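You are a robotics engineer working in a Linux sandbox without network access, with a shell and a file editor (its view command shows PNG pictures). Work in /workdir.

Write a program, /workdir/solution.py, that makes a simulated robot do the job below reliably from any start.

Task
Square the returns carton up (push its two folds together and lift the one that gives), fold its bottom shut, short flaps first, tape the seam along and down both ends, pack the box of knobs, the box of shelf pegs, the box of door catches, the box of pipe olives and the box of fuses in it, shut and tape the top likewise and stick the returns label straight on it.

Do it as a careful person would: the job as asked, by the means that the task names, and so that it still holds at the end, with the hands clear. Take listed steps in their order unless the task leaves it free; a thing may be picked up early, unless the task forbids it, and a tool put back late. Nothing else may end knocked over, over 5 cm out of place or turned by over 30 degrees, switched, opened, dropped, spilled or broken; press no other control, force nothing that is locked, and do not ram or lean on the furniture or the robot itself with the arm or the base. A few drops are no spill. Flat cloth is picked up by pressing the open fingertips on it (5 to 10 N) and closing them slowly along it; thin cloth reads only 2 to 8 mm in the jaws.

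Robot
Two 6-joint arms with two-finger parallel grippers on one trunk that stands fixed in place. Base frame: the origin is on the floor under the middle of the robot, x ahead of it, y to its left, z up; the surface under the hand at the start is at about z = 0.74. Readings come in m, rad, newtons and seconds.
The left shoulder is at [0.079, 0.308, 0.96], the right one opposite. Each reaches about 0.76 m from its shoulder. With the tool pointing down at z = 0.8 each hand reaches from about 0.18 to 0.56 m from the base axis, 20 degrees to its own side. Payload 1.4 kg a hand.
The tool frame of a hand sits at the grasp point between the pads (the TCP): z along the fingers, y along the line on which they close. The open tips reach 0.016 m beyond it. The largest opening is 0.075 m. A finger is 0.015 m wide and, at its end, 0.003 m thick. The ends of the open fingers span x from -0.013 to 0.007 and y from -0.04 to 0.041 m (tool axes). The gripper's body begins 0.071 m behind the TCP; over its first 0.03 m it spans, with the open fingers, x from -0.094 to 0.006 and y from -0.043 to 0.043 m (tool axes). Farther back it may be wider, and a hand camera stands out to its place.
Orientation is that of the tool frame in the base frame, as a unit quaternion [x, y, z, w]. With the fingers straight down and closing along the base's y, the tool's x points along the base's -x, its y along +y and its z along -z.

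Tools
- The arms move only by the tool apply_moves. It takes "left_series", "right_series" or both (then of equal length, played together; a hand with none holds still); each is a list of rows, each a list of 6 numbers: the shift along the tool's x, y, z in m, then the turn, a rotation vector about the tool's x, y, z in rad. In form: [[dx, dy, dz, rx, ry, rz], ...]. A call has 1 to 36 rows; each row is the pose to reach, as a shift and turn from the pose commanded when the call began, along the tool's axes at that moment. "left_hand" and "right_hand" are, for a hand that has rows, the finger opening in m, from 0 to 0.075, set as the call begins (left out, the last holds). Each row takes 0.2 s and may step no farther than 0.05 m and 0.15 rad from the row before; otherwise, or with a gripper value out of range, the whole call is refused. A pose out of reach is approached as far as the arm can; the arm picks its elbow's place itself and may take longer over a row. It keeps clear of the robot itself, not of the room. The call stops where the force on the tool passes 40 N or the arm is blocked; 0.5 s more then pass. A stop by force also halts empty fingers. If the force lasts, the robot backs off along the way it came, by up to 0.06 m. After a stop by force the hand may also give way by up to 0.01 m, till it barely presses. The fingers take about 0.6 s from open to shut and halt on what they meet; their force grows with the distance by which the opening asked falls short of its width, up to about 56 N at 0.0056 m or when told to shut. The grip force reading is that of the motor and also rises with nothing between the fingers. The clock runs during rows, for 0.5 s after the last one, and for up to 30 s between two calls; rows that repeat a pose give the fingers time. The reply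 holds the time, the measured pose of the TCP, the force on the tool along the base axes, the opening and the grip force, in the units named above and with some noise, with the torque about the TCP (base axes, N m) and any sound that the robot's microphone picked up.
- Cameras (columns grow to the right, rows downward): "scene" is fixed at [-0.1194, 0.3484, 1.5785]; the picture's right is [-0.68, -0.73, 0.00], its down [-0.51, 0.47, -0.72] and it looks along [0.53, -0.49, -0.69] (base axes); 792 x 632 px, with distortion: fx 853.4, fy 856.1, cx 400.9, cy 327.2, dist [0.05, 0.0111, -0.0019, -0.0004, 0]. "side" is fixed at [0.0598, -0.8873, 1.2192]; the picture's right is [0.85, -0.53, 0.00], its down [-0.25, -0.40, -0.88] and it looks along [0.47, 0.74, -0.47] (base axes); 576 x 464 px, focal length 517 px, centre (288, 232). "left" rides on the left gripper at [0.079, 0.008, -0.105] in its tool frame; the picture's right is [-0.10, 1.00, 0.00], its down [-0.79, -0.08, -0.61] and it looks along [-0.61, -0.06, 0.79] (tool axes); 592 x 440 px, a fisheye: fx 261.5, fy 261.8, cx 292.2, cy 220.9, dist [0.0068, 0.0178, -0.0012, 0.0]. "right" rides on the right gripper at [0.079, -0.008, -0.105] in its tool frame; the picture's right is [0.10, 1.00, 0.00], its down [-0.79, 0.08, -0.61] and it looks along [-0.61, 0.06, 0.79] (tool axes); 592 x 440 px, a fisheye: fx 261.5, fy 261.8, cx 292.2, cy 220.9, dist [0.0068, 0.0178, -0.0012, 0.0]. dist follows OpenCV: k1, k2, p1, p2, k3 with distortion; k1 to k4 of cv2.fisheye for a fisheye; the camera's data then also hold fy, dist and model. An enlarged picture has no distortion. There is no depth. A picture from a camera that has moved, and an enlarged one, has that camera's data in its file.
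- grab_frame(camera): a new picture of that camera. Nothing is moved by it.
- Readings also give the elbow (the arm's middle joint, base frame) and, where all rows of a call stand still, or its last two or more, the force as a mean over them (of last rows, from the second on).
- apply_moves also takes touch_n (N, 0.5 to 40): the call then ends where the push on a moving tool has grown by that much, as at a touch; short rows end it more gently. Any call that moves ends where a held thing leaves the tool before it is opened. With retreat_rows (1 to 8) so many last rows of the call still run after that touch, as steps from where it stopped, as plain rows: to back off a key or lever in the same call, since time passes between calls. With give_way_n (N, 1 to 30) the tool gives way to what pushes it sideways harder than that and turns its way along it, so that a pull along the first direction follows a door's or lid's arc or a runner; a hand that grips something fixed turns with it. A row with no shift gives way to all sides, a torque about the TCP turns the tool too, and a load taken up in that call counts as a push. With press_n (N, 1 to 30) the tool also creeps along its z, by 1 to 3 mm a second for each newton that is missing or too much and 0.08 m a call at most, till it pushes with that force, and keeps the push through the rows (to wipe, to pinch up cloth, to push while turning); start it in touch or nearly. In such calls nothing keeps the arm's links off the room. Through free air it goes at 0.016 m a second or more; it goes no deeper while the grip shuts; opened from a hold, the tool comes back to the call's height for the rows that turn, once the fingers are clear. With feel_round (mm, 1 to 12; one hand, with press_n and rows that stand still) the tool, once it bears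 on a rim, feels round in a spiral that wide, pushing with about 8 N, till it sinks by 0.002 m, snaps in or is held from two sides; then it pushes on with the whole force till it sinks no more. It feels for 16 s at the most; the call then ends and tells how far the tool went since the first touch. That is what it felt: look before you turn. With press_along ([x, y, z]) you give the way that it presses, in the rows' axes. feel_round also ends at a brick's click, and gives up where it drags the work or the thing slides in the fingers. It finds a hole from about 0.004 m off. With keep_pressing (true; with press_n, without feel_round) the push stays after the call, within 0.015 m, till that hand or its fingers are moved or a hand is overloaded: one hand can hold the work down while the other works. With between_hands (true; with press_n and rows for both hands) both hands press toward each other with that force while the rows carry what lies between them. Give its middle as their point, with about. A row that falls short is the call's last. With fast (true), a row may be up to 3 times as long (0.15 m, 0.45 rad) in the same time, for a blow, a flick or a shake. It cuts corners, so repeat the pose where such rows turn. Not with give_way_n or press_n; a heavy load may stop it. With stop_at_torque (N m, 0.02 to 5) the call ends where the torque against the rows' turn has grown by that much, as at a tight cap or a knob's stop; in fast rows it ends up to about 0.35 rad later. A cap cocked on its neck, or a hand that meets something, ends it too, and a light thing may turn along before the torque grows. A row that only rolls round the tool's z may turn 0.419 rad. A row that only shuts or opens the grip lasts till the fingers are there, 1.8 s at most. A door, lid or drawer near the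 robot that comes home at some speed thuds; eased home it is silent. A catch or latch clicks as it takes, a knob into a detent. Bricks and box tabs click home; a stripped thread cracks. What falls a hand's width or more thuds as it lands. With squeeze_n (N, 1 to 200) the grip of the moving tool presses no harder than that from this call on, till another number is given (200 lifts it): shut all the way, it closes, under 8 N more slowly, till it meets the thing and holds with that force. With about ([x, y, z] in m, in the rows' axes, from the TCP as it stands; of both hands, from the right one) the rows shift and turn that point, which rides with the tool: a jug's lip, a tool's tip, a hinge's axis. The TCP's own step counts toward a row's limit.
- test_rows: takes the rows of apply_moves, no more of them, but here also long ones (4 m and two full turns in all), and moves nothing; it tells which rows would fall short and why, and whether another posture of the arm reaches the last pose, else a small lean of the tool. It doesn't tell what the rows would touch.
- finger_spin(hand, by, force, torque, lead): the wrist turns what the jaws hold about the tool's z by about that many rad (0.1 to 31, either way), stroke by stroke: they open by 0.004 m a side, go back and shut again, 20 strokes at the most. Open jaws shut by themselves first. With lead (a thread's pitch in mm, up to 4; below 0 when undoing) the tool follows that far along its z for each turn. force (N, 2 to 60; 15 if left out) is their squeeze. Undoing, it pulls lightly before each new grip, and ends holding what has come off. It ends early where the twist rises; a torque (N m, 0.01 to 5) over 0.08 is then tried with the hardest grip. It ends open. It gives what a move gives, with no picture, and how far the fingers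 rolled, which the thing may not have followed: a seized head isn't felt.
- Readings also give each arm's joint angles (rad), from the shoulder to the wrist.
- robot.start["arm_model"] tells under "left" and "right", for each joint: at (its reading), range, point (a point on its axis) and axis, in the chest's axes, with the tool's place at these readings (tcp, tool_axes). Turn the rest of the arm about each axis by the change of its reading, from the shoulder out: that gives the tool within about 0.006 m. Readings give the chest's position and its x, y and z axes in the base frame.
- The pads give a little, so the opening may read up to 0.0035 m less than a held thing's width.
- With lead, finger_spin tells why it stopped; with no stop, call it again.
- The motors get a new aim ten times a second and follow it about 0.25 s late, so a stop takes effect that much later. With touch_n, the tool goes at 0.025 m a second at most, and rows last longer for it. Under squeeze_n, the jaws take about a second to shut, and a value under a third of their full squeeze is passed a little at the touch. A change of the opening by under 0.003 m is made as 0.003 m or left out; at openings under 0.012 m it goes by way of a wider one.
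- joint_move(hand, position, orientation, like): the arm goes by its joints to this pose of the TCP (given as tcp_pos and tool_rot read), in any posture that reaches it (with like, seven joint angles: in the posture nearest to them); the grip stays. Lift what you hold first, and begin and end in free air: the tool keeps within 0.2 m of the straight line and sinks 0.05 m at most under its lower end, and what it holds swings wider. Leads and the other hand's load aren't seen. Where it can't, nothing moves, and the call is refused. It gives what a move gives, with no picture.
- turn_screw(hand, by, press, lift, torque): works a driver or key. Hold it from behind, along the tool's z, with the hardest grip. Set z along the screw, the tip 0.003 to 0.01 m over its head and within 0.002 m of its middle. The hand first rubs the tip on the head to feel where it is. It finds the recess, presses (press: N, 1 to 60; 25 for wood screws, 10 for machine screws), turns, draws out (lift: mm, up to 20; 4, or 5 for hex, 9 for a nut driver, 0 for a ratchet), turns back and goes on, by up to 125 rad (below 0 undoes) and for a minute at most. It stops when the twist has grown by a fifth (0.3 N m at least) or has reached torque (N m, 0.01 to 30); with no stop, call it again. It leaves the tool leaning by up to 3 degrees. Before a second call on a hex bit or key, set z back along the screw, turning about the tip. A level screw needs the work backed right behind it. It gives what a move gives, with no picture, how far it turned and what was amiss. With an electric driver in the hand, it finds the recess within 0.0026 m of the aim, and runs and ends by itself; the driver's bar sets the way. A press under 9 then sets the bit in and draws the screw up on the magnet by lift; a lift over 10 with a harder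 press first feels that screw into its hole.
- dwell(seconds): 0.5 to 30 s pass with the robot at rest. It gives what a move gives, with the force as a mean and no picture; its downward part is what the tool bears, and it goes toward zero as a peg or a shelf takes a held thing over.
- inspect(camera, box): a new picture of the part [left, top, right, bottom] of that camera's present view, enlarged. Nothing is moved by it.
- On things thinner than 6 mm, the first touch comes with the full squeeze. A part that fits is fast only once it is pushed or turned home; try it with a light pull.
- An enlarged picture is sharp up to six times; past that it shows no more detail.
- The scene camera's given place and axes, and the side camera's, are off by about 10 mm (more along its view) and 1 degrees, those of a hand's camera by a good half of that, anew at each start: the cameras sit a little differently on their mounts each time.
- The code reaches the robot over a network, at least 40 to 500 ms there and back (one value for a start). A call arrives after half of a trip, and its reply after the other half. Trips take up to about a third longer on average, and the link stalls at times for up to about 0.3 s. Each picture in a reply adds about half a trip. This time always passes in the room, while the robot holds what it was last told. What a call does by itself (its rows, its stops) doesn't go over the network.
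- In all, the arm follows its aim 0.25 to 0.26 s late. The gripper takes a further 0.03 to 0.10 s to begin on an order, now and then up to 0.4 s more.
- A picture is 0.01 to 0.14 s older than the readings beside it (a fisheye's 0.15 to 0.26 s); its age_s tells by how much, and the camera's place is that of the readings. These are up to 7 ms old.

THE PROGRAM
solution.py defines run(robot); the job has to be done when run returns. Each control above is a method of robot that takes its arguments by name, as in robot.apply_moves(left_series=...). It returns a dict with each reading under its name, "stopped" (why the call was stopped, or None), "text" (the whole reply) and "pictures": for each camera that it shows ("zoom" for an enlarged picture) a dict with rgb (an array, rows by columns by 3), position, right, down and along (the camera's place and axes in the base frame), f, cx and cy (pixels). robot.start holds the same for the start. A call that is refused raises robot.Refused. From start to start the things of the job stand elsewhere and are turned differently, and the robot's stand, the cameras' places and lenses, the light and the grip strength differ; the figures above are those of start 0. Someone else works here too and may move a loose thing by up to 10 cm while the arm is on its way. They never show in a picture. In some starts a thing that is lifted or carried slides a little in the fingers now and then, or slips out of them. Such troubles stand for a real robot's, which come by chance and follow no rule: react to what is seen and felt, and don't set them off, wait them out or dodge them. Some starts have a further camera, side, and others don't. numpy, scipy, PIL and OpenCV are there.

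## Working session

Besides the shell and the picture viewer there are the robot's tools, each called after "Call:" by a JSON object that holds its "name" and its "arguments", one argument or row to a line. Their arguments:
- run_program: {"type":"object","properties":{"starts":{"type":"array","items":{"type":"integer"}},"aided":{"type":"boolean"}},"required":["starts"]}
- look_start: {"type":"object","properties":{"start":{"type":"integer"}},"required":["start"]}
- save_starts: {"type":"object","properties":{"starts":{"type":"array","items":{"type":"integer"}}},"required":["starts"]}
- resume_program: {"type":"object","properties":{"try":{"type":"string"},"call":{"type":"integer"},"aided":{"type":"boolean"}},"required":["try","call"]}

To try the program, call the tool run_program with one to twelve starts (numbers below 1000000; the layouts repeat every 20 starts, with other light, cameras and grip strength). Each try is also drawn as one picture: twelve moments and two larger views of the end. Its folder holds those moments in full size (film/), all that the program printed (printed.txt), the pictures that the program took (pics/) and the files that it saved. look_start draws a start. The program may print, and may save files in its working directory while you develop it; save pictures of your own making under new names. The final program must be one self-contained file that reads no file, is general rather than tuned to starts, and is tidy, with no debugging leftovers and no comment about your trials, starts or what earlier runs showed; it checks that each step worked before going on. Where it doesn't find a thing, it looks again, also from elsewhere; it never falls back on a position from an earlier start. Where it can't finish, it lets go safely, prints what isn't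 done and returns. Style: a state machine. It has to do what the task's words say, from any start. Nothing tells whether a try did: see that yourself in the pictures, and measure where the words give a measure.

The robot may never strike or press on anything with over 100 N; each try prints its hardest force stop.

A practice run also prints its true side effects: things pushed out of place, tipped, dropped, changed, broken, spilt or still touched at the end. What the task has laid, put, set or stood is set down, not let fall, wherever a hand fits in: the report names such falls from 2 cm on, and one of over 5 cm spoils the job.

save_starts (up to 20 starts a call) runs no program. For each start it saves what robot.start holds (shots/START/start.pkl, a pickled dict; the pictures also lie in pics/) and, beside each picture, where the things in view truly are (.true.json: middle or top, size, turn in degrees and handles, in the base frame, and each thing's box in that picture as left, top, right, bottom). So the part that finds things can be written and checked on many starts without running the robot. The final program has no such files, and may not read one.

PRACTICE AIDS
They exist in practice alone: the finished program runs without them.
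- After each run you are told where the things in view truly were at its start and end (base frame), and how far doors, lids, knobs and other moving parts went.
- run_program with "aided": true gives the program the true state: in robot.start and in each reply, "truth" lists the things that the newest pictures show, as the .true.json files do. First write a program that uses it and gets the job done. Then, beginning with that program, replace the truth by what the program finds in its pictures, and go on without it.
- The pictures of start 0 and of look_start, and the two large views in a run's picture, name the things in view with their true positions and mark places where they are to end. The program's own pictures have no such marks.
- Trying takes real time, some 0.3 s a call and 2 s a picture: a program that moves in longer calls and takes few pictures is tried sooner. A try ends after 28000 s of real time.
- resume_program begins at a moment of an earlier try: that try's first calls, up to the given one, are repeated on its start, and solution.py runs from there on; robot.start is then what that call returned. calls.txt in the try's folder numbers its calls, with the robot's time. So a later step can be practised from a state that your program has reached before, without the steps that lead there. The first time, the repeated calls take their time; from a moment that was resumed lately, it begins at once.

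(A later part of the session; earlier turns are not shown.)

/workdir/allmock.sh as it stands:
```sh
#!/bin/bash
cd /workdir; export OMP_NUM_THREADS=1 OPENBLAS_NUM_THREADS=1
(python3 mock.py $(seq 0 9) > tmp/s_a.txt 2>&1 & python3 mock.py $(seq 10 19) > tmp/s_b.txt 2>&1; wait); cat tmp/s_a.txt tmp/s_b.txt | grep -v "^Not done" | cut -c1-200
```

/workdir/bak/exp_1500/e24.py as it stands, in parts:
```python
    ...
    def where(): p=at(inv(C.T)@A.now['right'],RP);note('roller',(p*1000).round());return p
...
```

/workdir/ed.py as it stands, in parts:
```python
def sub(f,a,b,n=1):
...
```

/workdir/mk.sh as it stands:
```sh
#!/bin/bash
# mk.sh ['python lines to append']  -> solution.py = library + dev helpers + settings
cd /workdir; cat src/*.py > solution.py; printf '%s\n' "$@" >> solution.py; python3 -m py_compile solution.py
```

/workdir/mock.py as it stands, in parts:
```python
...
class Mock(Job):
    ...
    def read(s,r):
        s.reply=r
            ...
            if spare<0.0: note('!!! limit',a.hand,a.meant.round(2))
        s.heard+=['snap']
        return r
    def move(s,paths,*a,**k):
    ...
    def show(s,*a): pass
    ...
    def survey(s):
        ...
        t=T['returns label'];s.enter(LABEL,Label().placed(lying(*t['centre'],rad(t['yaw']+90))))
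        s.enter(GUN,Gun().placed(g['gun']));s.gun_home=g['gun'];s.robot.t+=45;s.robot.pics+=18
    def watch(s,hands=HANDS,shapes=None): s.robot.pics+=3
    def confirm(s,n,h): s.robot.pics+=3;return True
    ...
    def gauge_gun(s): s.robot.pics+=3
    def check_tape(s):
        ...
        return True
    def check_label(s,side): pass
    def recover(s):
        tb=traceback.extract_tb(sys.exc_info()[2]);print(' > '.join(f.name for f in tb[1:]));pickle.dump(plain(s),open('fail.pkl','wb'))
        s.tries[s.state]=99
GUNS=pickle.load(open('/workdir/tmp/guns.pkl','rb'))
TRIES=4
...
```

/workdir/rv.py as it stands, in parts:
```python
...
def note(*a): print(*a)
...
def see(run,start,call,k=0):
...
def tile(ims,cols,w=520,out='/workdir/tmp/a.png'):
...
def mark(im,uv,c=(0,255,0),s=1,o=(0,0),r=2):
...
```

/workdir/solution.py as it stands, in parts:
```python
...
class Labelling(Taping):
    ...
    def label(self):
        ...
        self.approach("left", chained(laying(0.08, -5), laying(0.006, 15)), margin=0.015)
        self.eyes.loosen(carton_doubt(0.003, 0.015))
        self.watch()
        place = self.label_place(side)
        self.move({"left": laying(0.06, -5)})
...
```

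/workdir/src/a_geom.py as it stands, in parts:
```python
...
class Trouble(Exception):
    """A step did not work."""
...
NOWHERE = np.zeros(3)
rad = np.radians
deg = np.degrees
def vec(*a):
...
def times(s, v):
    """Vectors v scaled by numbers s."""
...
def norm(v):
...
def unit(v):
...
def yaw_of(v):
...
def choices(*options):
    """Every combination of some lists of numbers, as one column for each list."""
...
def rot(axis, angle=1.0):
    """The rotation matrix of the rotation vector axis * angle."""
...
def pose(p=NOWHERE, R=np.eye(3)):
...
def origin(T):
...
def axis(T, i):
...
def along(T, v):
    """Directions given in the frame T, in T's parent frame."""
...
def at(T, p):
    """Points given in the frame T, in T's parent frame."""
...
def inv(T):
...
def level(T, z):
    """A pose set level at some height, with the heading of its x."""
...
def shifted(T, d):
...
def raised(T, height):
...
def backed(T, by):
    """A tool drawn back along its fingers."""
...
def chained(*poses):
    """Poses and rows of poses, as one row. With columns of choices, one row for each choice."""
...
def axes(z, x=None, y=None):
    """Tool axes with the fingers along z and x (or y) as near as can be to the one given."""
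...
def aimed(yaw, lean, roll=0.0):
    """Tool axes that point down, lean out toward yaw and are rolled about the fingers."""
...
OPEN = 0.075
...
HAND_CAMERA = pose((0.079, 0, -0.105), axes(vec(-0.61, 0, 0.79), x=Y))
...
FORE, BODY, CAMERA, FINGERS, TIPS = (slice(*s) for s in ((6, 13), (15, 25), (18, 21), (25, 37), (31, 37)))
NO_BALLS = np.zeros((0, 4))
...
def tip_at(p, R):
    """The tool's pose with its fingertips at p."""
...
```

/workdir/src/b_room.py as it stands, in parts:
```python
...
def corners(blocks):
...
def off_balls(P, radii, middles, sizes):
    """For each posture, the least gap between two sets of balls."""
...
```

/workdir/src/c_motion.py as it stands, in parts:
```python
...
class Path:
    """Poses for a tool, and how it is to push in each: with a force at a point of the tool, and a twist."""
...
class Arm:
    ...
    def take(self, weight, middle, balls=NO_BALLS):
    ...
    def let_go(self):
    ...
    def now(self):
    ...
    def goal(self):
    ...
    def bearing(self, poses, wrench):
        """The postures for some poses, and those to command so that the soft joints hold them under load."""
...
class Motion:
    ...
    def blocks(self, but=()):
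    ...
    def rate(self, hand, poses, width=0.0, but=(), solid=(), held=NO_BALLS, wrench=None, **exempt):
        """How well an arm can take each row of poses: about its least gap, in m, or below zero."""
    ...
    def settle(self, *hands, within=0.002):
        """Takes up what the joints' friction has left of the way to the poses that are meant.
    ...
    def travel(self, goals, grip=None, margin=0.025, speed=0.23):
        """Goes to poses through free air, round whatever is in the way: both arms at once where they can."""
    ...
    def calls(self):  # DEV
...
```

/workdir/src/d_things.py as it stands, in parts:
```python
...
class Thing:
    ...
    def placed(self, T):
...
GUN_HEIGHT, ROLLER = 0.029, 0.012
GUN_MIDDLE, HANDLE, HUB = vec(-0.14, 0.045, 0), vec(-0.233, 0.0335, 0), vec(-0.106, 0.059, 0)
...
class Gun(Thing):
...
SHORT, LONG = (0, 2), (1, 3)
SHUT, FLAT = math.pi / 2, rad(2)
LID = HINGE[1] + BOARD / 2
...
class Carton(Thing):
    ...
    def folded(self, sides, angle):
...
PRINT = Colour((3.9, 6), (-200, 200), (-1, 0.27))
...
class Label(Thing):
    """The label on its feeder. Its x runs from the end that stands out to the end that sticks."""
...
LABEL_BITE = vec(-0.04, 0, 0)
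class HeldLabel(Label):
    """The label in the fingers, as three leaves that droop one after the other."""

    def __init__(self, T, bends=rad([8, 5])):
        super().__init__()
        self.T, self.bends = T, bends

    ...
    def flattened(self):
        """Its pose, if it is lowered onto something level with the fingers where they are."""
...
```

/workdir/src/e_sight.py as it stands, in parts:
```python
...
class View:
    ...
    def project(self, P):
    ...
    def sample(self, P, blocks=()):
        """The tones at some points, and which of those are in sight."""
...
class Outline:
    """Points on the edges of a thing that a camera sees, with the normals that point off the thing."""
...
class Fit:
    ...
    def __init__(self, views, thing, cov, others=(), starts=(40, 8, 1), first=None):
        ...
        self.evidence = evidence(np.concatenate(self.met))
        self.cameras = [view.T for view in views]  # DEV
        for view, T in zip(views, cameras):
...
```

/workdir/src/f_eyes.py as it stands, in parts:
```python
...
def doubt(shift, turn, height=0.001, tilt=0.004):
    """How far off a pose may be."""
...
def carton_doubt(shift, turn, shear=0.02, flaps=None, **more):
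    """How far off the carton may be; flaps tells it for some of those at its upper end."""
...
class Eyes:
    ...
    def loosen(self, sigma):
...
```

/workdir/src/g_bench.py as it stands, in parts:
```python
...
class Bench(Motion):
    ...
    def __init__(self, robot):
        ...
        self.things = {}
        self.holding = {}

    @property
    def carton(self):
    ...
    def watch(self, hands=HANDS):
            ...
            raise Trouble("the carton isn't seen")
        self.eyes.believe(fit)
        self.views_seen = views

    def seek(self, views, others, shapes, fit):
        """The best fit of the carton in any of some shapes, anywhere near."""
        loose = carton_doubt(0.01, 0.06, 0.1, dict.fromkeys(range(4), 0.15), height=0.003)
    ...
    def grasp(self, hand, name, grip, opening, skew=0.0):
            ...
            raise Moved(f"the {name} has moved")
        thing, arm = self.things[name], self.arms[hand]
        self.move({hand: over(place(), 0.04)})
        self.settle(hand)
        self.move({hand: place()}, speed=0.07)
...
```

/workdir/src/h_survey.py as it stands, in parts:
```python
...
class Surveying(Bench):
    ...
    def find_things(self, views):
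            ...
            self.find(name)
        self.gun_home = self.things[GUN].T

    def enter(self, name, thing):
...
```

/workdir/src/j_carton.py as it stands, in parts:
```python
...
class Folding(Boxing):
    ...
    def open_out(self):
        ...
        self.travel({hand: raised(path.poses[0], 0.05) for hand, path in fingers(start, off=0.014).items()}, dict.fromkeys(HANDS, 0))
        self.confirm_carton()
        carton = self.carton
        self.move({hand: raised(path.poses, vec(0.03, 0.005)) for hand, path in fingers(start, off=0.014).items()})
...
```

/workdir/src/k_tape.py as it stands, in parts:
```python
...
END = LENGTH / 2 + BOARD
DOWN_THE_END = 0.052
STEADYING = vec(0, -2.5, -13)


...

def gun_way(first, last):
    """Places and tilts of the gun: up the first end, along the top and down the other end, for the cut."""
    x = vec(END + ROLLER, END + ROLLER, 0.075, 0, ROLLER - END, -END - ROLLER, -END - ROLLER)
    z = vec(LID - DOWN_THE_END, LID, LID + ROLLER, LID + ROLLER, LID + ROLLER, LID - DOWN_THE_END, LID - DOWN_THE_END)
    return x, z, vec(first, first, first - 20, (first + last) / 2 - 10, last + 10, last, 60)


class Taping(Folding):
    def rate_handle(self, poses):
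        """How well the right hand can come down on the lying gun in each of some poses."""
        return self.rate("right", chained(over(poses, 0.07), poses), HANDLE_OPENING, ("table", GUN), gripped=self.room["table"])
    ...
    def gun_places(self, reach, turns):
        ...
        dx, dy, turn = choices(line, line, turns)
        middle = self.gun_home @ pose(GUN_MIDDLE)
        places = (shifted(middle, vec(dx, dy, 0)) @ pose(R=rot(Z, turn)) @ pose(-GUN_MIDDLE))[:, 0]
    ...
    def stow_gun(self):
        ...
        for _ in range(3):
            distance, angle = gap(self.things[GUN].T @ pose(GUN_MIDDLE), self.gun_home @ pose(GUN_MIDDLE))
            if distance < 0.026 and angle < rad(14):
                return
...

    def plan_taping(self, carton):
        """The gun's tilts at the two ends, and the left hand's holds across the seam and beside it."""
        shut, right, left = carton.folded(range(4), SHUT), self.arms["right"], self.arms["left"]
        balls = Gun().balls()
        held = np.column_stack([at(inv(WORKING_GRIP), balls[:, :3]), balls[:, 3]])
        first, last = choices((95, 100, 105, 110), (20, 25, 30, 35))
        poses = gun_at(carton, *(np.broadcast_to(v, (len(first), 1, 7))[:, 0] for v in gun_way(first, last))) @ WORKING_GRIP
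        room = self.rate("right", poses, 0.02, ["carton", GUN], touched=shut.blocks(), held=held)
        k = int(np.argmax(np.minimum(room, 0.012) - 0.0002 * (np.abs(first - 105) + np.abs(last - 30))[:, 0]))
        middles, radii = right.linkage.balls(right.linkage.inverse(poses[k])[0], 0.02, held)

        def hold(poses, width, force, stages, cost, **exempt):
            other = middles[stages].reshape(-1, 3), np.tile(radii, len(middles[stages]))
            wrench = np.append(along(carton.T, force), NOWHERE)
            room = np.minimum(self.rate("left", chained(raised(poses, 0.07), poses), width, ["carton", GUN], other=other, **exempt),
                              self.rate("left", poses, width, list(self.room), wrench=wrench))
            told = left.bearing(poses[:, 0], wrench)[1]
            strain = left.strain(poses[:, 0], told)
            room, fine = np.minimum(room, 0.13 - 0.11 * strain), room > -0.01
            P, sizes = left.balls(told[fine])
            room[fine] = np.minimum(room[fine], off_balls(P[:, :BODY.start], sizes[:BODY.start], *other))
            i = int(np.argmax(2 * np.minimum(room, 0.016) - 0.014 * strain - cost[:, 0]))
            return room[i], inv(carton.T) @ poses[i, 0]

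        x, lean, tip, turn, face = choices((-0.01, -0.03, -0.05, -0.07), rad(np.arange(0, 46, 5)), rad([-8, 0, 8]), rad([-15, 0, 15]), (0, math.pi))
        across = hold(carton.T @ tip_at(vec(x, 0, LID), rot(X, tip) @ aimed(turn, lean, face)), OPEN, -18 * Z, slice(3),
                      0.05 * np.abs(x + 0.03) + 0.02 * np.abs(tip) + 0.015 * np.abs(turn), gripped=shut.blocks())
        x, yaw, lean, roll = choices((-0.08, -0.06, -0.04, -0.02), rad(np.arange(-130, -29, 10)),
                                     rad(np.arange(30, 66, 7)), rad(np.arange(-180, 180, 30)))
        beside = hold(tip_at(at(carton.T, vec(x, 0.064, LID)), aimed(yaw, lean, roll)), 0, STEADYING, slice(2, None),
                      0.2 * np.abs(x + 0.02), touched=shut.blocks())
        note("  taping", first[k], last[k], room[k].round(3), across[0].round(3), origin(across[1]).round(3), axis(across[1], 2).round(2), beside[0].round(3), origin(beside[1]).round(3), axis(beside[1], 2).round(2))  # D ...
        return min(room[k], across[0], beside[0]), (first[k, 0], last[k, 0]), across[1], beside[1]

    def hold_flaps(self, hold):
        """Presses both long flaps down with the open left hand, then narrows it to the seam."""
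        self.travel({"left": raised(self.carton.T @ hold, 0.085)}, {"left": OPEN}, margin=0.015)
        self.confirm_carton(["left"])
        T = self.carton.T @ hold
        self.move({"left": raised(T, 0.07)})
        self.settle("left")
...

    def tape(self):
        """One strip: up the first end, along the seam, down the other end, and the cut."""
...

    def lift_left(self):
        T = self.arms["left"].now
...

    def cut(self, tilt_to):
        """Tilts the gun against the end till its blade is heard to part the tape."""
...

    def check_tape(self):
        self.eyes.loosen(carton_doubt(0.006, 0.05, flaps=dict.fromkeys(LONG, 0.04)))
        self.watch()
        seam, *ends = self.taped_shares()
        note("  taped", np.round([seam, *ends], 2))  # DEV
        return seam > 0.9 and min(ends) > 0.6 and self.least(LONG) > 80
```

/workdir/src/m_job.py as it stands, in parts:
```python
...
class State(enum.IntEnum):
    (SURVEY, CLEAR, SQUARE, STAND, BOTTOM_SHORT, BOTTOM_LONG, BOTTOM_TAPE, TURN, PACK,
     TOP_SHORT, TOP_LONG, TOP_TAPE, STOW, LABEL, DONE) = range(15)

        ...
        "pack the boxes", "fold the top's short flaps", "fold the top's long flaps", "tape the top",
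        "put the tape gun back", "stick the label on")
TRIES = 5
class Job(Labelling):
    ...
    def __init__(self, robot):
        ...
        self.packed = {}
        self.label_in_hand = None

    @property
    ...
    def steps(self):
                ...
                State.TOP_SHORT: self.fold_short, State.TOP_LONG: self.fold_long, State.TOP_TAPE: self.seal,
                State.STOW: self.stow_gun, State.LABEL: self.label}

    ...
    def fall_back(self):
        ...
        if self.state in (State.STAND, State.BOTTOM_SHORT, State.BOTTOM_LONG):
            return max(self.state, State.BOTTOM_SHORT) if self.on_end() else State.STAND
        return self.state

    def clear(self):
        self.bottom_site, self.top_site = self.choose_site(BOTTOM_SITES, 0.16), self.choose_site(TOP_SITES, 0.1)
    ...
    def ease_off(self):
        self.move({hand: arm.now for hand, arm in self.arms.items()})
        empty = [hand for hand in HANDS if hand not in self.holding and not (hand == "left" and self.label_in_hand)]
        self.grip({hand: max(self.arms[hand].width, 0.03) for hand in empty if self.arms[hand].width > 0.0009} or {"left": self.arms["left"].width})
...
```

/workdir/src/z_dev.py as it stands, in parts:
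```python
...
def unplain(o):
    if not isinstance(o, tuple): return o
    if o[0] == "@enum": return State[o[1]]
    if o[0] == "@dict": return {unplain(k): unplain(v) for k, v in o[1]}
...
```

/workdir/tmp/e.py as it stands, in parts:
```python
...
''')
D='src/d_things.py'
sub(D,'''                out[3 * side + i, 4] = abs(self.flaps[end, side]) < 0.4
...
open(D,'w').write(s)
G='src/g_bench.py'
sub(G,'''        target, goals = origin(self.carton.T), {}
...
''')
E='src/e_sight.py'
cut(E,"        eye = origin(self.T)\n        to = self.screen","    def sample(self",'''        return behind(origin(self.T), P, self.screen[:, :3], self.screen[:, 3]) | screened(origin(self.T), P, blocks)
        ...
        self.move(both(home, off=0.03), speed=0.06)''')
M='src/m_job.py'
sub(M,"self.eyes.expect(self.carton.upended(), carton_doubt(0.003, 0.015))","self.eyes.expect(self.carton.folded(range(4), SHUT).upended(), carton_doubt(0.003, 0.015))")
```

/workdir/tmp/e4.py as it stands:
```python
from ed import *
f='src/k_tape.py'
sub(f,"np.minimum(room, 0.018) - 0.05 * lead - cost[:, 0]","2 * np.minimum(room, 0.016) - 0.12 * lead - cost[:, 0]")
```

```bash
cd /workdir && cat > tmp/e1.py <<'E'
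from ed import *
K='src/k_tape.py'
sub(K,'''DOWN_THE_END = 0.052
STEADYING = vec(0, -2.5, -13)
''','''AT_END, ON_TOP, DOWN_THE_END = END + ROLLER, LID + ROLLER, LID - 0.052
STEADYING, BRACED = vec(0, -2.5, -13), vec(-2, -1.5, -14)
''')
cut(K,'def gun_way(first, last):','class Taping(Folding):','''def gun_way(first, last):
    """Places, tilts and pushes of the gun: up the first end, along the top, over the edge, down the other end,
    the cut, and away."""
    x = vec(AT_END, AT_END, 0.075, 0, ROLLER - END, -END, -AT_END - 0.012, -AT_END, -AT_END, -AT_END - 0.03)
    z = vec(DOWN_THE_END, LID, *[ON_TOP] * 3, ON_TOP + 0.008, ON_TOP, *[DOWN_THE_END] * 3)
    tilt = vec(first, first, first - 20, (first + last) / 2 - 10, last + 10, last, last, last, 60, 55)
    return x, z, tilt, vec((-6, -6, 0, 0, 0, 0, 0, 6, 5, 0), 0, (0, 0, -7, -7, -7, 0, 0, 0, 0, 0))


''')
cut(K,'    def plan_taping(self, carton):','    def hold_flaps(self, hold):','''    def plan_taping(self, carton):
        """The gun's tilts at the two ends, and the left hand's holds across the seam and beside it."""
        shut, right, left = carton.folded(range(4), SHUT), self.arms["right"], self.arms["left"]
        balls = Gun().balls()
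        held = np.column_stack([at(inv(WORKING_GRIP), balls[:, :3]), balls[:, 3]])
        first, last = choices((95, 100, 105, 110), (20, 25, 30, 35))
        x, z, tilt, push = gun_way(first[:, 0], last[:, 0])
        poses = gun_at(carton, x, z, tilt) @ WORKING_GRIP
        room = self.rate("right", poses, 0.02, ["carton", GUN], touched=shut.blocks(), held=held)
        k = int(np.argmax(np.minimum(room, 0.012) - 0.0002 * (np.abs(first - 105) + np.abs(last - 30))[:, 0]))
        postures = right.bearing(poses[k], Path(poses[k], along(carton.T, push), origin(inv(WORKING_GRIP))).wrench)
        (middles, radii), (commanded, _) = (right.linkage.balls(Q, 0.02, held) for Q in postures)

        def hold(poses, width, force, stages, cost, **exempt):
            """The robot keeps the arms apart as they are commanded, which is well ahead of where they press."""
            other = middles[stages].reshape(-1, 3), np.tile(radii, len(middles[stages]))
            wrench = np.append(along(carton.T, force), NOWHERE)
            room = np.minimum(self.rate("left", chained(raised(poses, 0.07), poses), width, ["carton", GUN], other=other, **exempt),
                              self.rate("left", poses, width, list(self.room), wrench=wrench))
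            told = left.bearing(poses[:, 0], wrench)[1]
            strain = left.strain(poses[:, 0], told)
            room, fine = np.minimum(room, 0.13 - 0.11 * strain), room > -0.01
            P, sizes = left.balls(told[fine])
            arms = off_balls(P[:, :BODY.start], sizes[:BODY.start], commanded[stages, :FINGERS.stop].reshape(-1, 3),
                             np.tile(radii[:FINGERS.stop], len(middles[stages])))
            room[fine] = np.minimum(room[fine], arms - 0.016)
            i = int(np.argmax(2 * np.minimum(room, 0.016) - 0.014 * strain - cost[:, 0] + self.whim(len(cost))))
            return room[i], inv(carton.T) @ poses[i, 0]

        x, lean, tip, turn, face = choices((-0.01, -0.03, -0.05, -0.07), rad(np.arange(0, 46, 5)), rad([-8, 0, 8]), rad([-15, 0, 15]), (0, math.pi))
        across = hold(carton.T @ tip_at(vec(x, 0, LID), rot(X, tip) @ aimed(turn, lean, face)), OPEN, -18 * Z, slice(3),
                      0.05 * np.abs(x + 0.03) + 0.02 * np.abs(tip) + 0.015 * np.abs(turn), gripped=shut.blocks())
        x, yaw, lean, roll = choices((-0.1, -0.08, -0.06, -0.04, -0.02), rad(np.arange(-130, -19, 10)),
                                     rad(np.arange(30, 73, 7)), rad(np.arange(-180, 180, 30)))
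        beside = hold(tip_at(at(carton.T, vec(x, 0.064, LID)), aimed(yaw, lean, roll)), 0, BRACED, slice(2, None),
                      0.2 * np.abs(x + 0.02), touched=shut.blocks())
        note("  taping", first[k], last[k], room[k].round(3), across[0].round(3), origin(across[1]).round(3), axis(across[1], 2).round(2), beside[0].round(3), origin(beside[1]).round(3), axis(beside[1], 2).round(2))  # DEV
        return min(room[k], across[0], beside[0]), (first[k, 0], last[k, 0]), across[1], beside[1]

''')
cut(K,'    def tape(self):','    def lift_left(self):','''    def roller(self):
        """Where the gun's roller is, in the carton's frame."""
        p = origin(inv(self.carton.T) @ self.arms["right"].now @ inv(self.holding["right"][1]))
        note("    roller", (1000 * p).round(), self.heard.count("rip"), "snap" in self.heard)  # DEV
        return p

    def draw(self, x, z, tilt, push=NOWHERE, speed=0.04, lead=NOWHERE, brace=None, hold=0):
        """Takes the roller through some places with some push, and has the left hand change its own to brace."""
        grip = self.holding["right"][1]
        poses = shifted(gun_at(self.carton, np.atleast_1d(x), z, np.asarray(tilt, float)) @ grip, along(self.carton.T, lead))
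        paths = {"right": Path(poses, along(self.carton.T, push), origin(inv(grip)))}
        if brace is not None:
            paths["left"] = Path(self.arms["left"].goal, along(self.carton.T, brace))
        self.move(paths, speed, 0.45, hold=hold)
        self.check_hold("right")

    def roll_end(self, end, start, stop, tilt, brace):
        """Rolls up or down an end of the carton; once more and harder, if too little tape is heard to come off.
        Gives the roller's distance along the carton."""
        self.heard = []
        for force in (6, 7.5):
            self.draw(end * (AT_END + 0.012), start, tilt, speed=0.06)
            self.settle("right")
            self.draw(end * (AT_END - 0.006), start, tilt)
            x = self.roller()[0]
            self.draw(x, start, tilt, -end * force * X, 0.08, brace=brace, hold=1)
            self.draw(x, stop, tilt, -end * force * X, hold=1)
            self.roller()  # DEV
            if self.heard.count("rip") >= 2 or force > 6:
                return x
            self.draw(x + end * vec(0, 0.008), stop, tilt, speed=0.08)

    def roll_top(self, places, z, tilts, lead=NOWHERE):
        """Rolls along the seam from place to place, steering by where the roller has got to."""
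        for x in places:
            self.draw(x, z, np.interp(x, *tilts), -7.5 * Z, 0.05, lead)
            lead = np.clip(lead + (vec(x, 0, 0) - self.roller()) * (0.8, 0.6, 0), -0.02, 0.02)
        return lead

    def tape(self):
        """One strip: up the first end, along the seam, down the other end, and the cut."""
        if "right" not in self.holding:
            self.watch()
            self.centre()
            self.take_gun()
        score, (first, last), across, beside = self.plan_taping(self.carton)
        best(np.array([score + 0.006]), "tape the carton where it stands")
        xs, zs, tilts, _ = gun_way(first, last)
        self.approach("right", gun_at(self.carton, xs[:3] + vec(0.035, 0, 0), zs[:3], tilts[:3]) @ WORKING_GRIP, margin=0.018)
        self.hold_flaps(across)
        self.gauge_gun()
        self.watch()
        x = self.roll_end(1, DOWN_THE_END, LID - 0.012, first, vec(2.5, 0, -15))
        self.draw(x, self.roller()[2], first, speed=0.08, brace=-15 * Z)
        self.draw(vec(x + 0.004, x, END - 0.012), vec(LID, LID + 0.026, LID + 0.022), first - vec(0, 5, 10), speed=0.06)
        self.settle("right")
        self.draw(END - 0.012, ON_TOP - 0.006, first - 10)
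        z = self.roller()[2]
        self.draw(END - 0.012, z, first - 10, vec(-1, 0, -8), speed=0.08, hold=1)
        on_top = xs[4:0:-1], tilts[4:0:-1]
        lead = self.roll_top((0.085, 0.065), z, on_top)
        self.shift_hold(beside)
        self.roll_top((0.025, -0.015, -0.055, -0.085, -0.1, xs[4]), z, on_top, lead)
        self.draw(self.roller()[0], z, tilts[4], speed=0.08)
        self.eyes.loosen(carton_doubt(0.003, 0.02))
        self.watch(["left"])
        self.draw(xs[5:7], z + vec(0.008, 0), last, speed=0.06)
        x = self.roll_end(-1, LID - 0.012, DOWN_THE_END, last, BRACED)
        self.cut()
        self.draw(x - vec(0, 0.03), DOWN_THE_END, 55, speed=0.08, brace=STEADYING)
        self.lift_left()
        self.stand_back(["left"])
        self.draw(x - 0.035, LID + 0.04, 55, speed=0.12)
        self.lay_gun()

''')
cut(K,'    def cut(self, tilt_to):','    def check_tape(self):','''    def cut(self):
        """Tilts the gun against the end till its blade is heard to part the tape."""
        self.heard = []
        for tilt, force in ((45, 4), (56, 5), (66, 6), (75, 6)):
            self.draw(self.roller()[0], DOWN_THE_END, tilt, force * X, speed=0.05)
            if "snap" in self.heard:
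                return

    def taped_share(self, line, hand, normal):
        """How much of a line on the carton shows tape: it has another colour than the card beside it, or a glare."""
        P = at(self.carton.T, line[:, None, None] + times([(-0.01, -0.014, -0.037, -0.046), (0.01, 0.014, 0.037, 0.046)], Y) + 0.002 * normal)
        self.face(hand, P[::4, 0, 0], along(self.carton.T, normal), 0.7)
        view = self.eyes.take(hand)
        tones, seen = view.sample(P, self.carton.blocks())
        more = tones[:, :, :2].mean(2) - tones[:, :, 2:].mean(2)
        more[..., 0] = 0.5 * np.maximum(more[..., 0], 0)
        seen = seen.all(2)
        shown = (norm(more) * seen).sum(1) > 0.07 * seen.sum(1)
        note("  tape", "".join("?" if not s.any() else str(int(np.clip(30 * m[s].mean(), 0, 9))) for m, s in zip(norm(more), seen)))  # DEV
        im = view.rgb.copy(); [cv2.circle(im, tuple(p.round().astype(int).tolist()), 1, (0, 255, 0), -1) for p in view.project(P[::3]).reshape(-1, 2)]; cv2.imwrite(f"see/{self.calls():04d}_tape.jpg", im[:, :, ::-1])  # DEV
        return shown[seen.any(1)].mean() if seen.any() else 0.0

''')
cut(K,'    def check_tape(self):',None,'''    def check_tape(self):
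        self.eyes.loosen(carton_doubt(0.006, 0.05, flaps=dict.fromkeys(LONG, 0.04)))
        self.watch()
        if self.least(LONG) < 70:
            return False
        self.eyes.carton = self.carton.folded(range(4), SHUT)
        down = LID - np.arange(0.006, 0.034, 0.003)
        return (self.taped_share(vec(np.arange(0.006 - END, END - 0.005, 0.004), 0, LID), "right", Z) > 0.92
                and self.taped_share(vec(END, 0, down), "right", X) > 0.75
                and self.taped_share(vec(-END, 0, down), "left", -X) > 0.75)
''')
sub(K,'middle = self.gun_home @ pose(GUN_MIDDLE)','middle = self.taken_from.get(GUN, self.things[GUN].T) @ pose(GUN_MIDDLE)')
sub(K,'self.gun_home @ pose(GUN_MIDDLE))\n            if','self.taken_from[GUN] @ pose(GUN_MIDDLE))\n            if')
sub('src/h_survey.py','        self.gun_home = self.things[GUN].T\n','')
G='src/g_bench.py'
sub(G,'        self.holding = {}\n','        self.holding = {}\n        self.taken_from = {}\n')
sub(G,'''        thing, arm = self.things[name], self.arms[hand]
''','''        thing, arm = self.things[name], self.arms[hand]
        self.taken_from.setdefault(name, thing.T)
''')
sub(G,'''        self.eyes.believe(fit)
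        self.views_seen = views
''','''        self.eyes.believe(fit)
        for view, T in zip(views, fit.cameras):
            view.T = T
        self.views_seen = views
''')
sub('src/e_sight.py','self.cameras = [view.T for view in views]  # DEV','self.cameras = [view.T for view in views]')
sub('mock.py',";s.gun_home=g['gun']","")
E
cat ed.py; ./py tmp/e1.py; grep -n "DOWN_THE_END\|views_seen" src/*.py | grep -v k_tape | cut -c1-160
```

```text
def sub(f,a,b,n=1):
    f='/workdir/src/'+f if '/' not in f and f!='mock.py' else f
    s=open(f).read(); assert a in s,(f,a); open(f,'w').write(s.replace(a,b) if n==0 else s.replace(a,b,n))
def cut(f,a,b,new):
    f='/workdir/src/'+f if '/' not in f and f!='mock.py' else f
    s=open(f).read(); i=s.index(a); k=s.index(b,i) if b else len(s); open(f,'w').write(s[:i]+new+s[k:])
src/g_bench.py:148:        self.views_seen = views
src/l_label.py:93:        fit = self.eyes.refine(Label().placed(self.label_place(side)), self.views_seen, doubt(0.01, 0.15), starts=(40, 4, 1))
src/l_label.py:94:        self.show("label", self.views_seen, fit)  # DEV
src/z_dev.py:12:        return ("@obj", type(o).__name__, {k: plain(v) for k, v in o.__dict__.items() if k not in ("robot", "motion", "tone", "rgb", "views_seen
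```

```bash
cd /workdir && cat > src/l_label.py <<'E'


# ----------------------------------------------------------------------------
# The label. The left hand carries it by its free end, the right fingertip presses it on.
# ----------------------------------------------------------------------------
CARRIED, LAID = rad(-5), rad(15)


def label_grip(pitch, skew, face, droop=0.0):
    """The tool in the label's frame with the jaws above and below its free end, the whole tipped by droop."""
    R = rot(Y, droop) @ rot(Z, skew) @ axes(vec(np.cos(pitch), 0, -np.sin(pitch)), y=times(face, Z))
    return tip_at(LABEL_BITE, R)


class Labelling(Taping):
    def label_place(self, side):
        return self.carton.T @ pose(vec(0, 0.044 * side, LID + 0.001))

    def plan_label(self):
        """The left hand's grip on the label, the long flap that it goes on, and the right hand's tool axes."""
        pitch, skew, face, side = choices(rad([12, 16, 20, 25]), rad(np.arange(-30, 31, 10)), (1, -1), (1, -1))
        taking = self.things[LABEL].T @ label_grip(pitch, skew, face)
        laying = raised(self.label_place(side) @ label_grip(pitch, skew, face, vec(CARRIED, LAID)), vec(0.08, 0.006))
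        room = np.minimum(self.rate("left", chained(backed(taking, 0.045), taking, raised(taking, 0.1)), 0.03, [LABEL],
                                    touched=self.room[LABEL][1:]),
                          self.rate("left", chained(laying, backed(laying[:, 1:], 0.05)), 0.012, ["carton"], touched=self.carton.blocks()))
        cost = 0.01 * np.abs(pitch - rad(15)) + 0.012 * np.abs(skew)
        k = best(np.where(room > -0.002, np.minimum(room, 0.008) - cost[:, 0] + 0.1 + self.whim(len(cost)), -1), "carry the label")
        yaw, lean, roll = choices(rad(np.arange(-60, 140, 20)), rad(np.arange(10, 51, 10)), rad(np.arange(-180, 180, 30)))
        dabs = tip_at(at(self.label_place(side[k, 0]), vec((0.036, 0.036, -0.04), 0, (0, 0.04, 0))), aimed(yaw, lean, roll))
        room = np.minimum(*(self.rate("right", poses, 0, ["carton"], touched=self.carton.blocks(), other=other) for poses, other in (
            (dabs[:, :2], self.swept("left", laying[k, 1:], 0.012)), (dabs[:, 2:], None))))
        i = best(np.minimum(room, 0.012) - 0.006 * lean[:, 0] + 0.008, "press the label on")
        note("  label", deg(pitch[k]), deg(skew[k]), face[k], side[k], deg(yaw[i]), deg(lean[i]), deg(roll[i]))  # DEV
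        return (pitch[k, 0], skew[k, 0], face[k, 0]), side[k, 0], dabs[i, 0, :3, :3]

    def peel_label(self):
        def taking():
            return self.things[LABEL].T @ label_grip(*self.label_plan[0])

        self.enter(LABEL, self.things[LABEL])
        self.watch()
        self.label_plan = self.plan_label()
        self.approach("left", chained(backed(taking(), 0.05), taking()), 0.03, margin=0.015)
        if not self.confirm(LABEL, "left"):
            raise Moved("the label's feeder has moved")
        label, T = self.things[LABEL], taking()
        self.move({"left": shifted(T, -0.03 * axis(label.T, 0))})
        self.settle("left")
        self.move({"left": T}, speed=0.05)
        self.settle("left")
        self.grip({"left": 0}, squeeze_n=30)
        self.label_is = "held"
        self.room[LABEL] = self.room[LABEL][1:]
        self.move({"left": shifted(T, along(label.T, vec((-0.005, -0.015, -0.03, -0.04), 0, (0.02, 0.045, 0.08, 0.12))))}, speed=0.05)

    def gauge_label(self):
        """Looks at the label in the hand, over the carton. Gives the shift and turn that make up for how it lies there."""
        style, side, _ = self.label_plan
        self.face("right", at(self.label_place(side), vec((-0.03, 0.01, 0.05), 0, 0.06)), Z, 0.92)
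        self.arms["left"].let_go()
        self.eyes.loosen(carton_doubt(0.003, 0.015))
        self.watch()
        meant = self.arms["left"].now @ inv(label_grip(*style, CARRIED))
        label = HeldLabel(meant @ pose(LABEL_BITE, rot(Y, style[0] + CARRIED)) @ pose(-LABEL_BITE))
        sigma = np.append(doubt(0.005, 0.08, 0.003, 0.1), (0.15, 0.15))
        fit = self.eyes.refine(label, self.views_seen, sigma, self.screens(), starts=(60, 8, 1))
        self.show("gauge label", self.views_seen, fit)  # DEV
        if fit.share > 0.5:
            slip = level(inv(fit.thing.flattened()) @ level(meant, 0), 0)
            note("  label in hand", origin(slip).round(4), deg(yaw_of(axis(slip, 0))).round(1), deg(fit.thing.bends).round())  # DEV
            return slip
        feeder = self.things[LABEL]
        if self.eyes.refine(feeder, self.views(corners(feeder.blocks()), ()), doubt(0.004, 0.06)).share > 0.6:
            self.label_is = "fed"
            raise Trouble("the label has stayed on its feeder")
        return pose()

    def lay_label(self):
        """Lowers the label till its far end sticks, holds that down and lets the near end go."""
        def laying(height, droop):
            return raised(self.label_place(side) @ slip @ label_grip(*style, droop), height)

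        (style, side, R), slip = self.label_plan, pose()
        self.arms["left"].take(0.0, NOWHERE, np.array([(*at(inv(label_grip(*style)), (x, 0, -0.015)), 0.04) for x in (-0.01, 0.03)]))
        self.approach("left", chained(laying(0.08, CARRIED), laying(0.006, LAID)), margin=0.015)
        if not self.confirm_label_place():
            raise Moved("the carton has moved")
        slip = self.gauge_label()
        place = self.label_place(side)
        self.move({"left": laying(0.06, CARRIED)})
        self.settle("left", within=0.001)
        self.move({"left": laying(vec(0.04, 0.022, 0.006), vec(CARRIED, rad(3), LAID))}, speed=0.04)
        far = tip_at(at(place, (0.036, 0, 0)), R)
        self.travel({"right": raised(far, 0.04)}, {"right": 0}, margin=0.012)
        self.move({"right": Path(chained(far, far), times(vec(0, 6), -Z))}, speed=0.06)
        self.label_is = "laid"
        self.grip({"left": 0.012})
        away = -axis(place, 0)
        self.move({"left": shifted(laying(0.012, rad(10)), 0.045 * away)}, speed=0.03)
        self.move({"left": shifted(laying(0.08, rad(5)), 0.08 * away), "right": chained(far, raised(far, 0.015))})

    def press_label(self):
        """Presses the right fingertip on the rest of the label, without wiping."""
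        _, side, R = self.label_plan
        dabs = tip_at(at(self.label_place(side), vec((0, -0.04), 0, 0)), R)
        self.approach("right", raised(dabs, 0.015), 0, margin=0.01)
        for T in dabs:
            self.move({"right": Path(chained(raised(T, 0.015), T, T, T, raised(T, 0.015)), times(vec(0, 0, 6, 0, 0), -Z))}, speed=0.07)
        self.move({"right": raised(dabs[-1], 0.06)})
        self.stand_back()
        self.check_label(side)

    def check_label(self, side):
        self.eyes.loosen(carton_doubt(0.004, 0.03))
        self.watch()
        fit = self.eyes.refine(Label().placed(self.label_place(side)), self.views_seen, doubt(0.01, 0.15), starts=(40, 4, 1))
        self.show("label", self.views_seen, fit)  # DEV
        off = inv(self.label_place(side)) @ fit.thing.T
        note("  label off", origin(off).round(3), deg(yaw_of(axis(off, 0))).round(1))  # DEV
        if fit.share < 0.4:
            raise Trouble("the label isn't seen on the carton")
        if abs(yaw_of(axis(off, 0))) > rad(10):
            print("The label lies askew.")
E
cat > tmp/e1.py <<'E'
from ed import *
sub('l_label.py','''        if not self.confirm_label_place():
            raise Moved("the carton has moved")
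''','')
sub('l_label.py','''        self.eyes.loosen(carton_doubt(0.003, 0.015))
        self.watch()
        meant''','''        self.confirm_carton()
        meant''')
M='m_job.py'
sub(M,'STOW, LABEL, DONE) = range(15)','STOW, PEEL, LAY, PRESS, DONE) = range(17)')
sub(M,'"put the tape gun back", "stick the label on")','"put the tape gun back", "peel the label off", "lay it on the carton", "press it on")')
sub(M,'        self.label_in_hand = None\n','        self.label_is, self.label_plan = "fed", None\n')
sub(M,'State.STOW: self.stow_gun, State.LABEL: self.label}','State.STOW: self.stow_gun, State.PEEL: self.peel_label, State.LAY: self.lay_label, State.PRESS: self.press_label}')
sub(M,'''else State.STAND
''','''else State.STAND
        if self.state >= State.PEEL:
            return {"fed": State.PEEL, "held": State.LAY, "laid": State.PRESS}[self.label_is]
''')
sub(M,'hand == "left" and self.label_in_hand)','hand == "left" and self.label_is == "held")')
sub('mock.py','    def check_label(s,side): pass\n','''    def check_label(s,side): pass
    def gauge_label(s):
        s.face("right", at(s.label_place(s.label_plan[1]), vec((-0.03, 0.01, 0.05), 0, 0.06)), Z, 0.92);s.arms['left'].let_go()
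        e=origin(s.arms['right'].goal@HAND_CAMERA)-origin(s.label_place(s.label_plan[1]));note('  label eye',norm(e).round(2),unit(e)[2].round(2));return pose()
''')
sub('mock.py',"s.heard+=['snap']","s.heard+=['snap','rip']")
sub('z_dev.py','if o[0] == "@enum": return State[o[1]]','if o[0] == "@enum": return State[o[1].replace("LABEL", "PEEL")]')
E
./py tmp/e1.py; grep -n "see \|label" runs/058_start27/trace.txt | tail -9 | cut -c1-170; sed -n 124,127p src/a_geom.py
```

```text
760:  plan press the label on: 0.0190 (255 of 600)
761:  label [25.] [-10.] [-1] [1] [-40.] [10.] [0.]
763:  see confirm label [727] sc+le share 1.00 n 77 1.00/1.00 p [0.63  0.104 0.815] yaw 20.4 TRUE [0.636, 0.101, 0.815] -70.0 0
773:  see watch [739] sc+le+ri share 0.73 n 459 0.67/0.75/0.94 p [ 0.453 -0.143  0.793] wall [ 0.384 -0.196  0.794] yaw -53.8 up 1.00 corner 91 flaps [88, 89, 85, 90] TRU
789:  see watch [757] sc+le+ri share 0.58 n 617 0.66/0.58/0.49 p [ 0.453 -0.143  0.793] wall [ 0.384 -0.196  0.794] yaw -53.7 up 1.00 corner 91 flaps [85, 89, 85, 91] TRU
790:  see seek [758] sc+le+ri share 0.58 n 617 0.66/0.58/0.49 p [ 0.453 -0.143  0.793] wall [ 0.384 -0.196  0.794] yaw -53.7 up 1.00 corner 91 flaps [85, 89, 85, 91] TRUE
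791:  see unfold [758] sc+le+ri share 0.68 n 402 0.83/0.57/0.70 p [ 0.453 -0.143  0.794] wall [ 0.383 -0.195  0.794] yaw -53.7 up 1.00 corner 90 flaps [92, 90, 111, 86] T
792:  see label [758] sc+le+ri share 1.00 n 93 1.00/1.00/1.00 p [ 0.493 -0.116  0.846] yaw -57.4 TRUE [0.495, -0.119, 0.845] -148.0 0
793:  label off [ 0.002  0.004 -0.001] -3.8
def level(T, z):
    """A pose set level at some height, with the heading of its x."""
    return lying(*origin(T)[:2], z, yaw_of(axis(T, 0)))
```

```bash
cd /workdir && cat > tmp/q1.py <<'E'
from rv import *
job,views,fit=see('058',27,739)
style=job.label_in_hand
job.arms['left'].let_go()
for v in views: v.arms['left']=(v.arms['left'][0],v.arms['left'][1],NO_BALLS)
f=job.eyes.fit(views,job.screens('carton'));job.eyes.believe(f);print(f.share)
for v,T in zip(views,f.cameras): v.T=T
meant=job.arms['left'].now@inv(label_grip(*style,CARRIED))
label=HeldLabel(meant@pose(LABEL_BITE,rot(Y,style[0]+CARRIED))@pose(-LABEL_BITE))
sigma=np.append(doubt(0.005,0.08,0.003,0.1),(0.15,0.15))
for vs in (views,views[:1],views[1:2],views[2:]):
    fit=job.eyes.refine(label,vs,sigma,job.screens(),starts=(60,8,1))
    slip=level(inv(fit.thing.flattened())@level(meant,0),0)
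    print([v.camera for v in vs],round(fit.share,2),fit.count,origin(slip).round(4),deg(yaw_of(axis(slip,0))).round(1),deg(fit.thing.bends).round(),deg(np.arcsin(-axis(fit.thing.T,0)[2])).round(),deg(np.arcsin(-axis(fit.thing.T,1)[2])).round())
    if vs is views: F=fit
ims=[]
for v in views:
    im=v.rgb.copy();O=Outline(v,F.thing,job.screens(),spacing=5);uv=v.project(corners(F.thing.blocks()));c=uv.mean(0);h=max(np.ptp(uv,axis=0).max()*0.7,30)
    o=np.maximum(c-h,0).astype(int);crop=im[o[1]:o[1]+int(2*h),o[0]:o[0]+int(2*h)];s=400/(2*h)
    crop=cv2.resize(crop,None,fx=s,fy=s);mark(crop,O.uv,s=s,o=o,r=1.5);pad=np.zeros((400,400,3),np.uint8);pad[:crop.shape[0],:crop.shape[1]]=crop[:400,:400];ims.append(pad)
tile(ims,3,400)
E
./py tmp/q1.py
```

```text
0.9094827586206896
['scene', 'left', 'right'] 0.56 93 [-0.0063 -0.002   0.    ] 1.7 [14.  6.] 19.0 -3.0
['scene'] 0.94 36 [-0.0024  0.0001  0.    ] 1.7 [13.  4.] 20.0 -3.0
['left'] 0.31 42 [ 0.0017 -0.0023  0.    ] -2.4 [12.  6.] 19.0 0.0
['right'] 0.78 18 [-0.0065 -0.0042  0.    ] 0.0 [13.  9.] 22.0 -4.0
```

View /workdir/tmp/a.png

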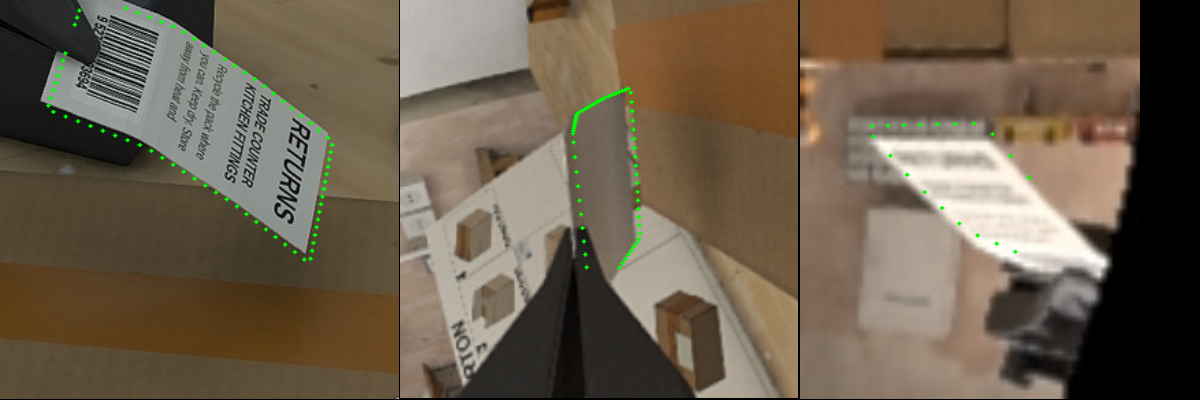

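```bash
cd /workdir && cat > tmp/e1.py <<'E'
from ed import *
sub('l_label.py','fit = self.eyes.refine(label, self.views_seen, sigma,','fit = self.eyes.refine(label, [view for view in self.views_seen if view.camera != "left"], sigma,')
sub('d_things.py','self.T, self.bends = T, bends','self.T, self.bends, self.colour = T, bends, PRINT')
sub('d_things.py','bends=rad([8, 5])','bends=rad([13, 6])')
E
./py tmp/e1.py; ./mk.sh && ./allmock.sh; grep -h "taping" tmp/mock/*/trace.txt | awk '{print}' | cut -c1-140 | sort | uniq -c | sort -k1nr | head -50; grep -h "!!!" tmp/mock/*/trace.txt | sort | uniq -c | head; grep -h "label eye" tmp/mock/*/trace.txt | tr -d '\n'
```

```text
0 The carton is packed, taped and labelled.
1 The carton is packed, taped and labelled.
2 The carton is packed, taped and labelled.
3 The carton is packed, taped and labelled.
4 The carton is packed, taped and labelled.
5 The carton is packed, taped and labelled.
6 The carton is packed, taped and labelled.
7 The carton is packed, taped and labelled.
8 The carton is packed, taped and labelled.
9 The carton is packed, taped and labelled.
10 The carton is packed, taped and labelled.
11 The carton is packed, taped and labelled.
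12 The carton is packed, taped and labelled.
13 The carton is packed, taped and labelled.
14 The carton is packed, taped and labelled.
15 The carton is packed, taped and labelled.
16 The carton is packed, taped and labelled.
     16   taping [105] [35] 0.012 0.019 [-0.075  0.     0.067] [ 0.34 -0.   -0.94] 0.015 [-0.052  0.073  0.057] [ 0.77 -0.56 -0.31]
     10   taping [105] [30] 0.013 0.026 [-0.077  0.     0.067] [ 0.42  0.   -0.91] 0.017 [-0.091  0.074  0.057] [ 0.7  -0.65 -0.31]
      2   taping [105] [30] 0.021 0.024 [-0.077  0.     0.067] [ 0.42 -0.   -0.91] 0.018 [-0.112  0.073  0.057] [ 0.77 -0.56 -0.31]
      2   taping [105] [35] 0.012 0.019 [-0.075  0.     0.067] [ 0.34 -0.   -0.94] 0.017 [-0.068  0.076  0.059] [ 0.51 -0.75 -0.42]
      1   taping [105] [30] 0.013 0.026 [-0.077  0.     0.067] [ 0.42 -0.   -0.91] 0.017 [-0.091  0.074  0.057] [ 0.7  -0.65 -0.31]
      1   taping [105] [30] 0.013 0.026 [-0.077 -0.     0.067] [ 0.42  0.   -0.91] 0.017 [-0.091  0.074  0.057] [ 0.7  -0.65 -0.31]
      1   taping [105] [30] 0.013 0.026 [-0.077 -0.     0.067] [ 0.42 -0.   -0.91] 0.017 [-0.091  0.074  0.057] [ 0.7  -0.65 -0.31]
      1   taping [105] [30] 0.014 0.026 [-0.077 -0.     0.067] [ 0.42 -0.   -0.91] 0.017 [-0.089  0.076  0.059] [ 0.55 -0.72 -0.42]
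      1   taping [105] [30] 0.018 0.031 [-0.077  0.     0.067] [ 0.42 -0.   -0.91] 0.02 [-0.031  0.074  0.057] [ 0.71 -0.64 -0.31]
      1   taping [105] [30] 0.019 0.025 [-0.077  0.     0.067] [ 0.42 -0.   -0.91] 0.018 [-0.092  0.073  0.057] [ 0.77 -0.56 -0.31]
      1   taping [105] [30] 0.023 0.024 [-0.077  0.     0.067] [ 0.42 -0.   -0.91] 0.015 [-0.092  0.07   0.061] [ 0.76 -0.37 -0.53]
      1   taping [105] [30] 0.033 0.016 [-0.077  0.     0.067] [ 0.42  0.   -0.91] 0.015 [-0.091  0.074  0.057] [ 0.71 -0.64 -0.31]
      1 !!! REACH left -0.1 push_pair 2420
      1 !!! REACH left -0.1 travel 684
      1 !!! limit left [-0.75  1.13  0.24  1.42  0.1  -0.25]
  label eye 0.28 0.96  label eye 0.28 0.96  label eye 0.28 0.96  label eye 0.28 0.96  label eye 0.28 0.96  label eye 0.28 0.96  label eye 0.28 0.96  label eye 0.28 0.96  label eye 0.28 0.96  label eye 0.28 0.96  label eye 0.28 0.96  label eye 0.28 0.96  label eye 0.28 0.96  label eye 0.28 0.96  label eye 0.28 0.96  label eye 0.28 0.96  label eye 0.28 0.96./allmock.sh: line 3: 12174 Killed                     python3 mock.py $(seq 10 19) > tmp/s_b.txt 2>&1
```

```bash
cd /workdir && free -m | head -2; grep -l "REACH" tmp/mock/*/trace.txt; tail -5 tmp/mock/17/trace.txt | cut -c1-200; grep -B6 -A2 "REACH left -0.1 push" tmp/mock/*/trace.txt | cut -c1-170; /usr/bin/time -v python3 mock.py 17 2>&1 | grep -E "^17|Maximum res|Elapsed"
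```

```text
               total        used        free      shared  buff/cache   available
Mem:            3984         345        3663          13         197        3638
tmp/mock/1/trace.txt
    tips [(35, 0.065), (35, 0.063)]
    tips [(63, 0.067), (62, 0.066)]
    tips [(90, 0.068), (91, 0.065)]
    tips [(92, 0.066), (92, 0.066)]
=== BOTTOM_TAPE t=247 calls 95 pics 78 cpu 5
tmp/mock/1/trace.txt-    tips [(59, 0.069), (60, 0.068)]
tmp/mock/1/trace.txt-    tips [(86, 0.067), (87, 0.069)]
tmp/mock/1/trace.txt-    tips [(115, 0.065), (114, 0.068)]
tmp/mock/1/trace.txt-    tips [(143, 0.065), (141, 0.068)]
tmp/mock/1/trace.txt-    tips [(152, 0.066), (151, 0.066)]
tmp/mock/1/trace.txt-    tips [(152, 0.066), (152, 0.066)]
tmp/mock/1/trace.txt:!!! REACH left -0.1 push_pair 2420
tmp/mock/1/trace.txt-!!! limit left [-0.75  1.13  0.24  1.42  0.1  -0.25]
tmp/mock/1/trace.txt-!!! REACH left -0.1 travel 684
```

```bash
cd /workdir && (ulimit -v 2500000; OMP_NUM_THREADS=1 OPENBLAS_NUM_THREADS=1 timeout 200 python3 mock.py 17 2>&1 | tail -12 | cut -c1-220)
```

```text
17 The carton is packed, taped and labelled.
```

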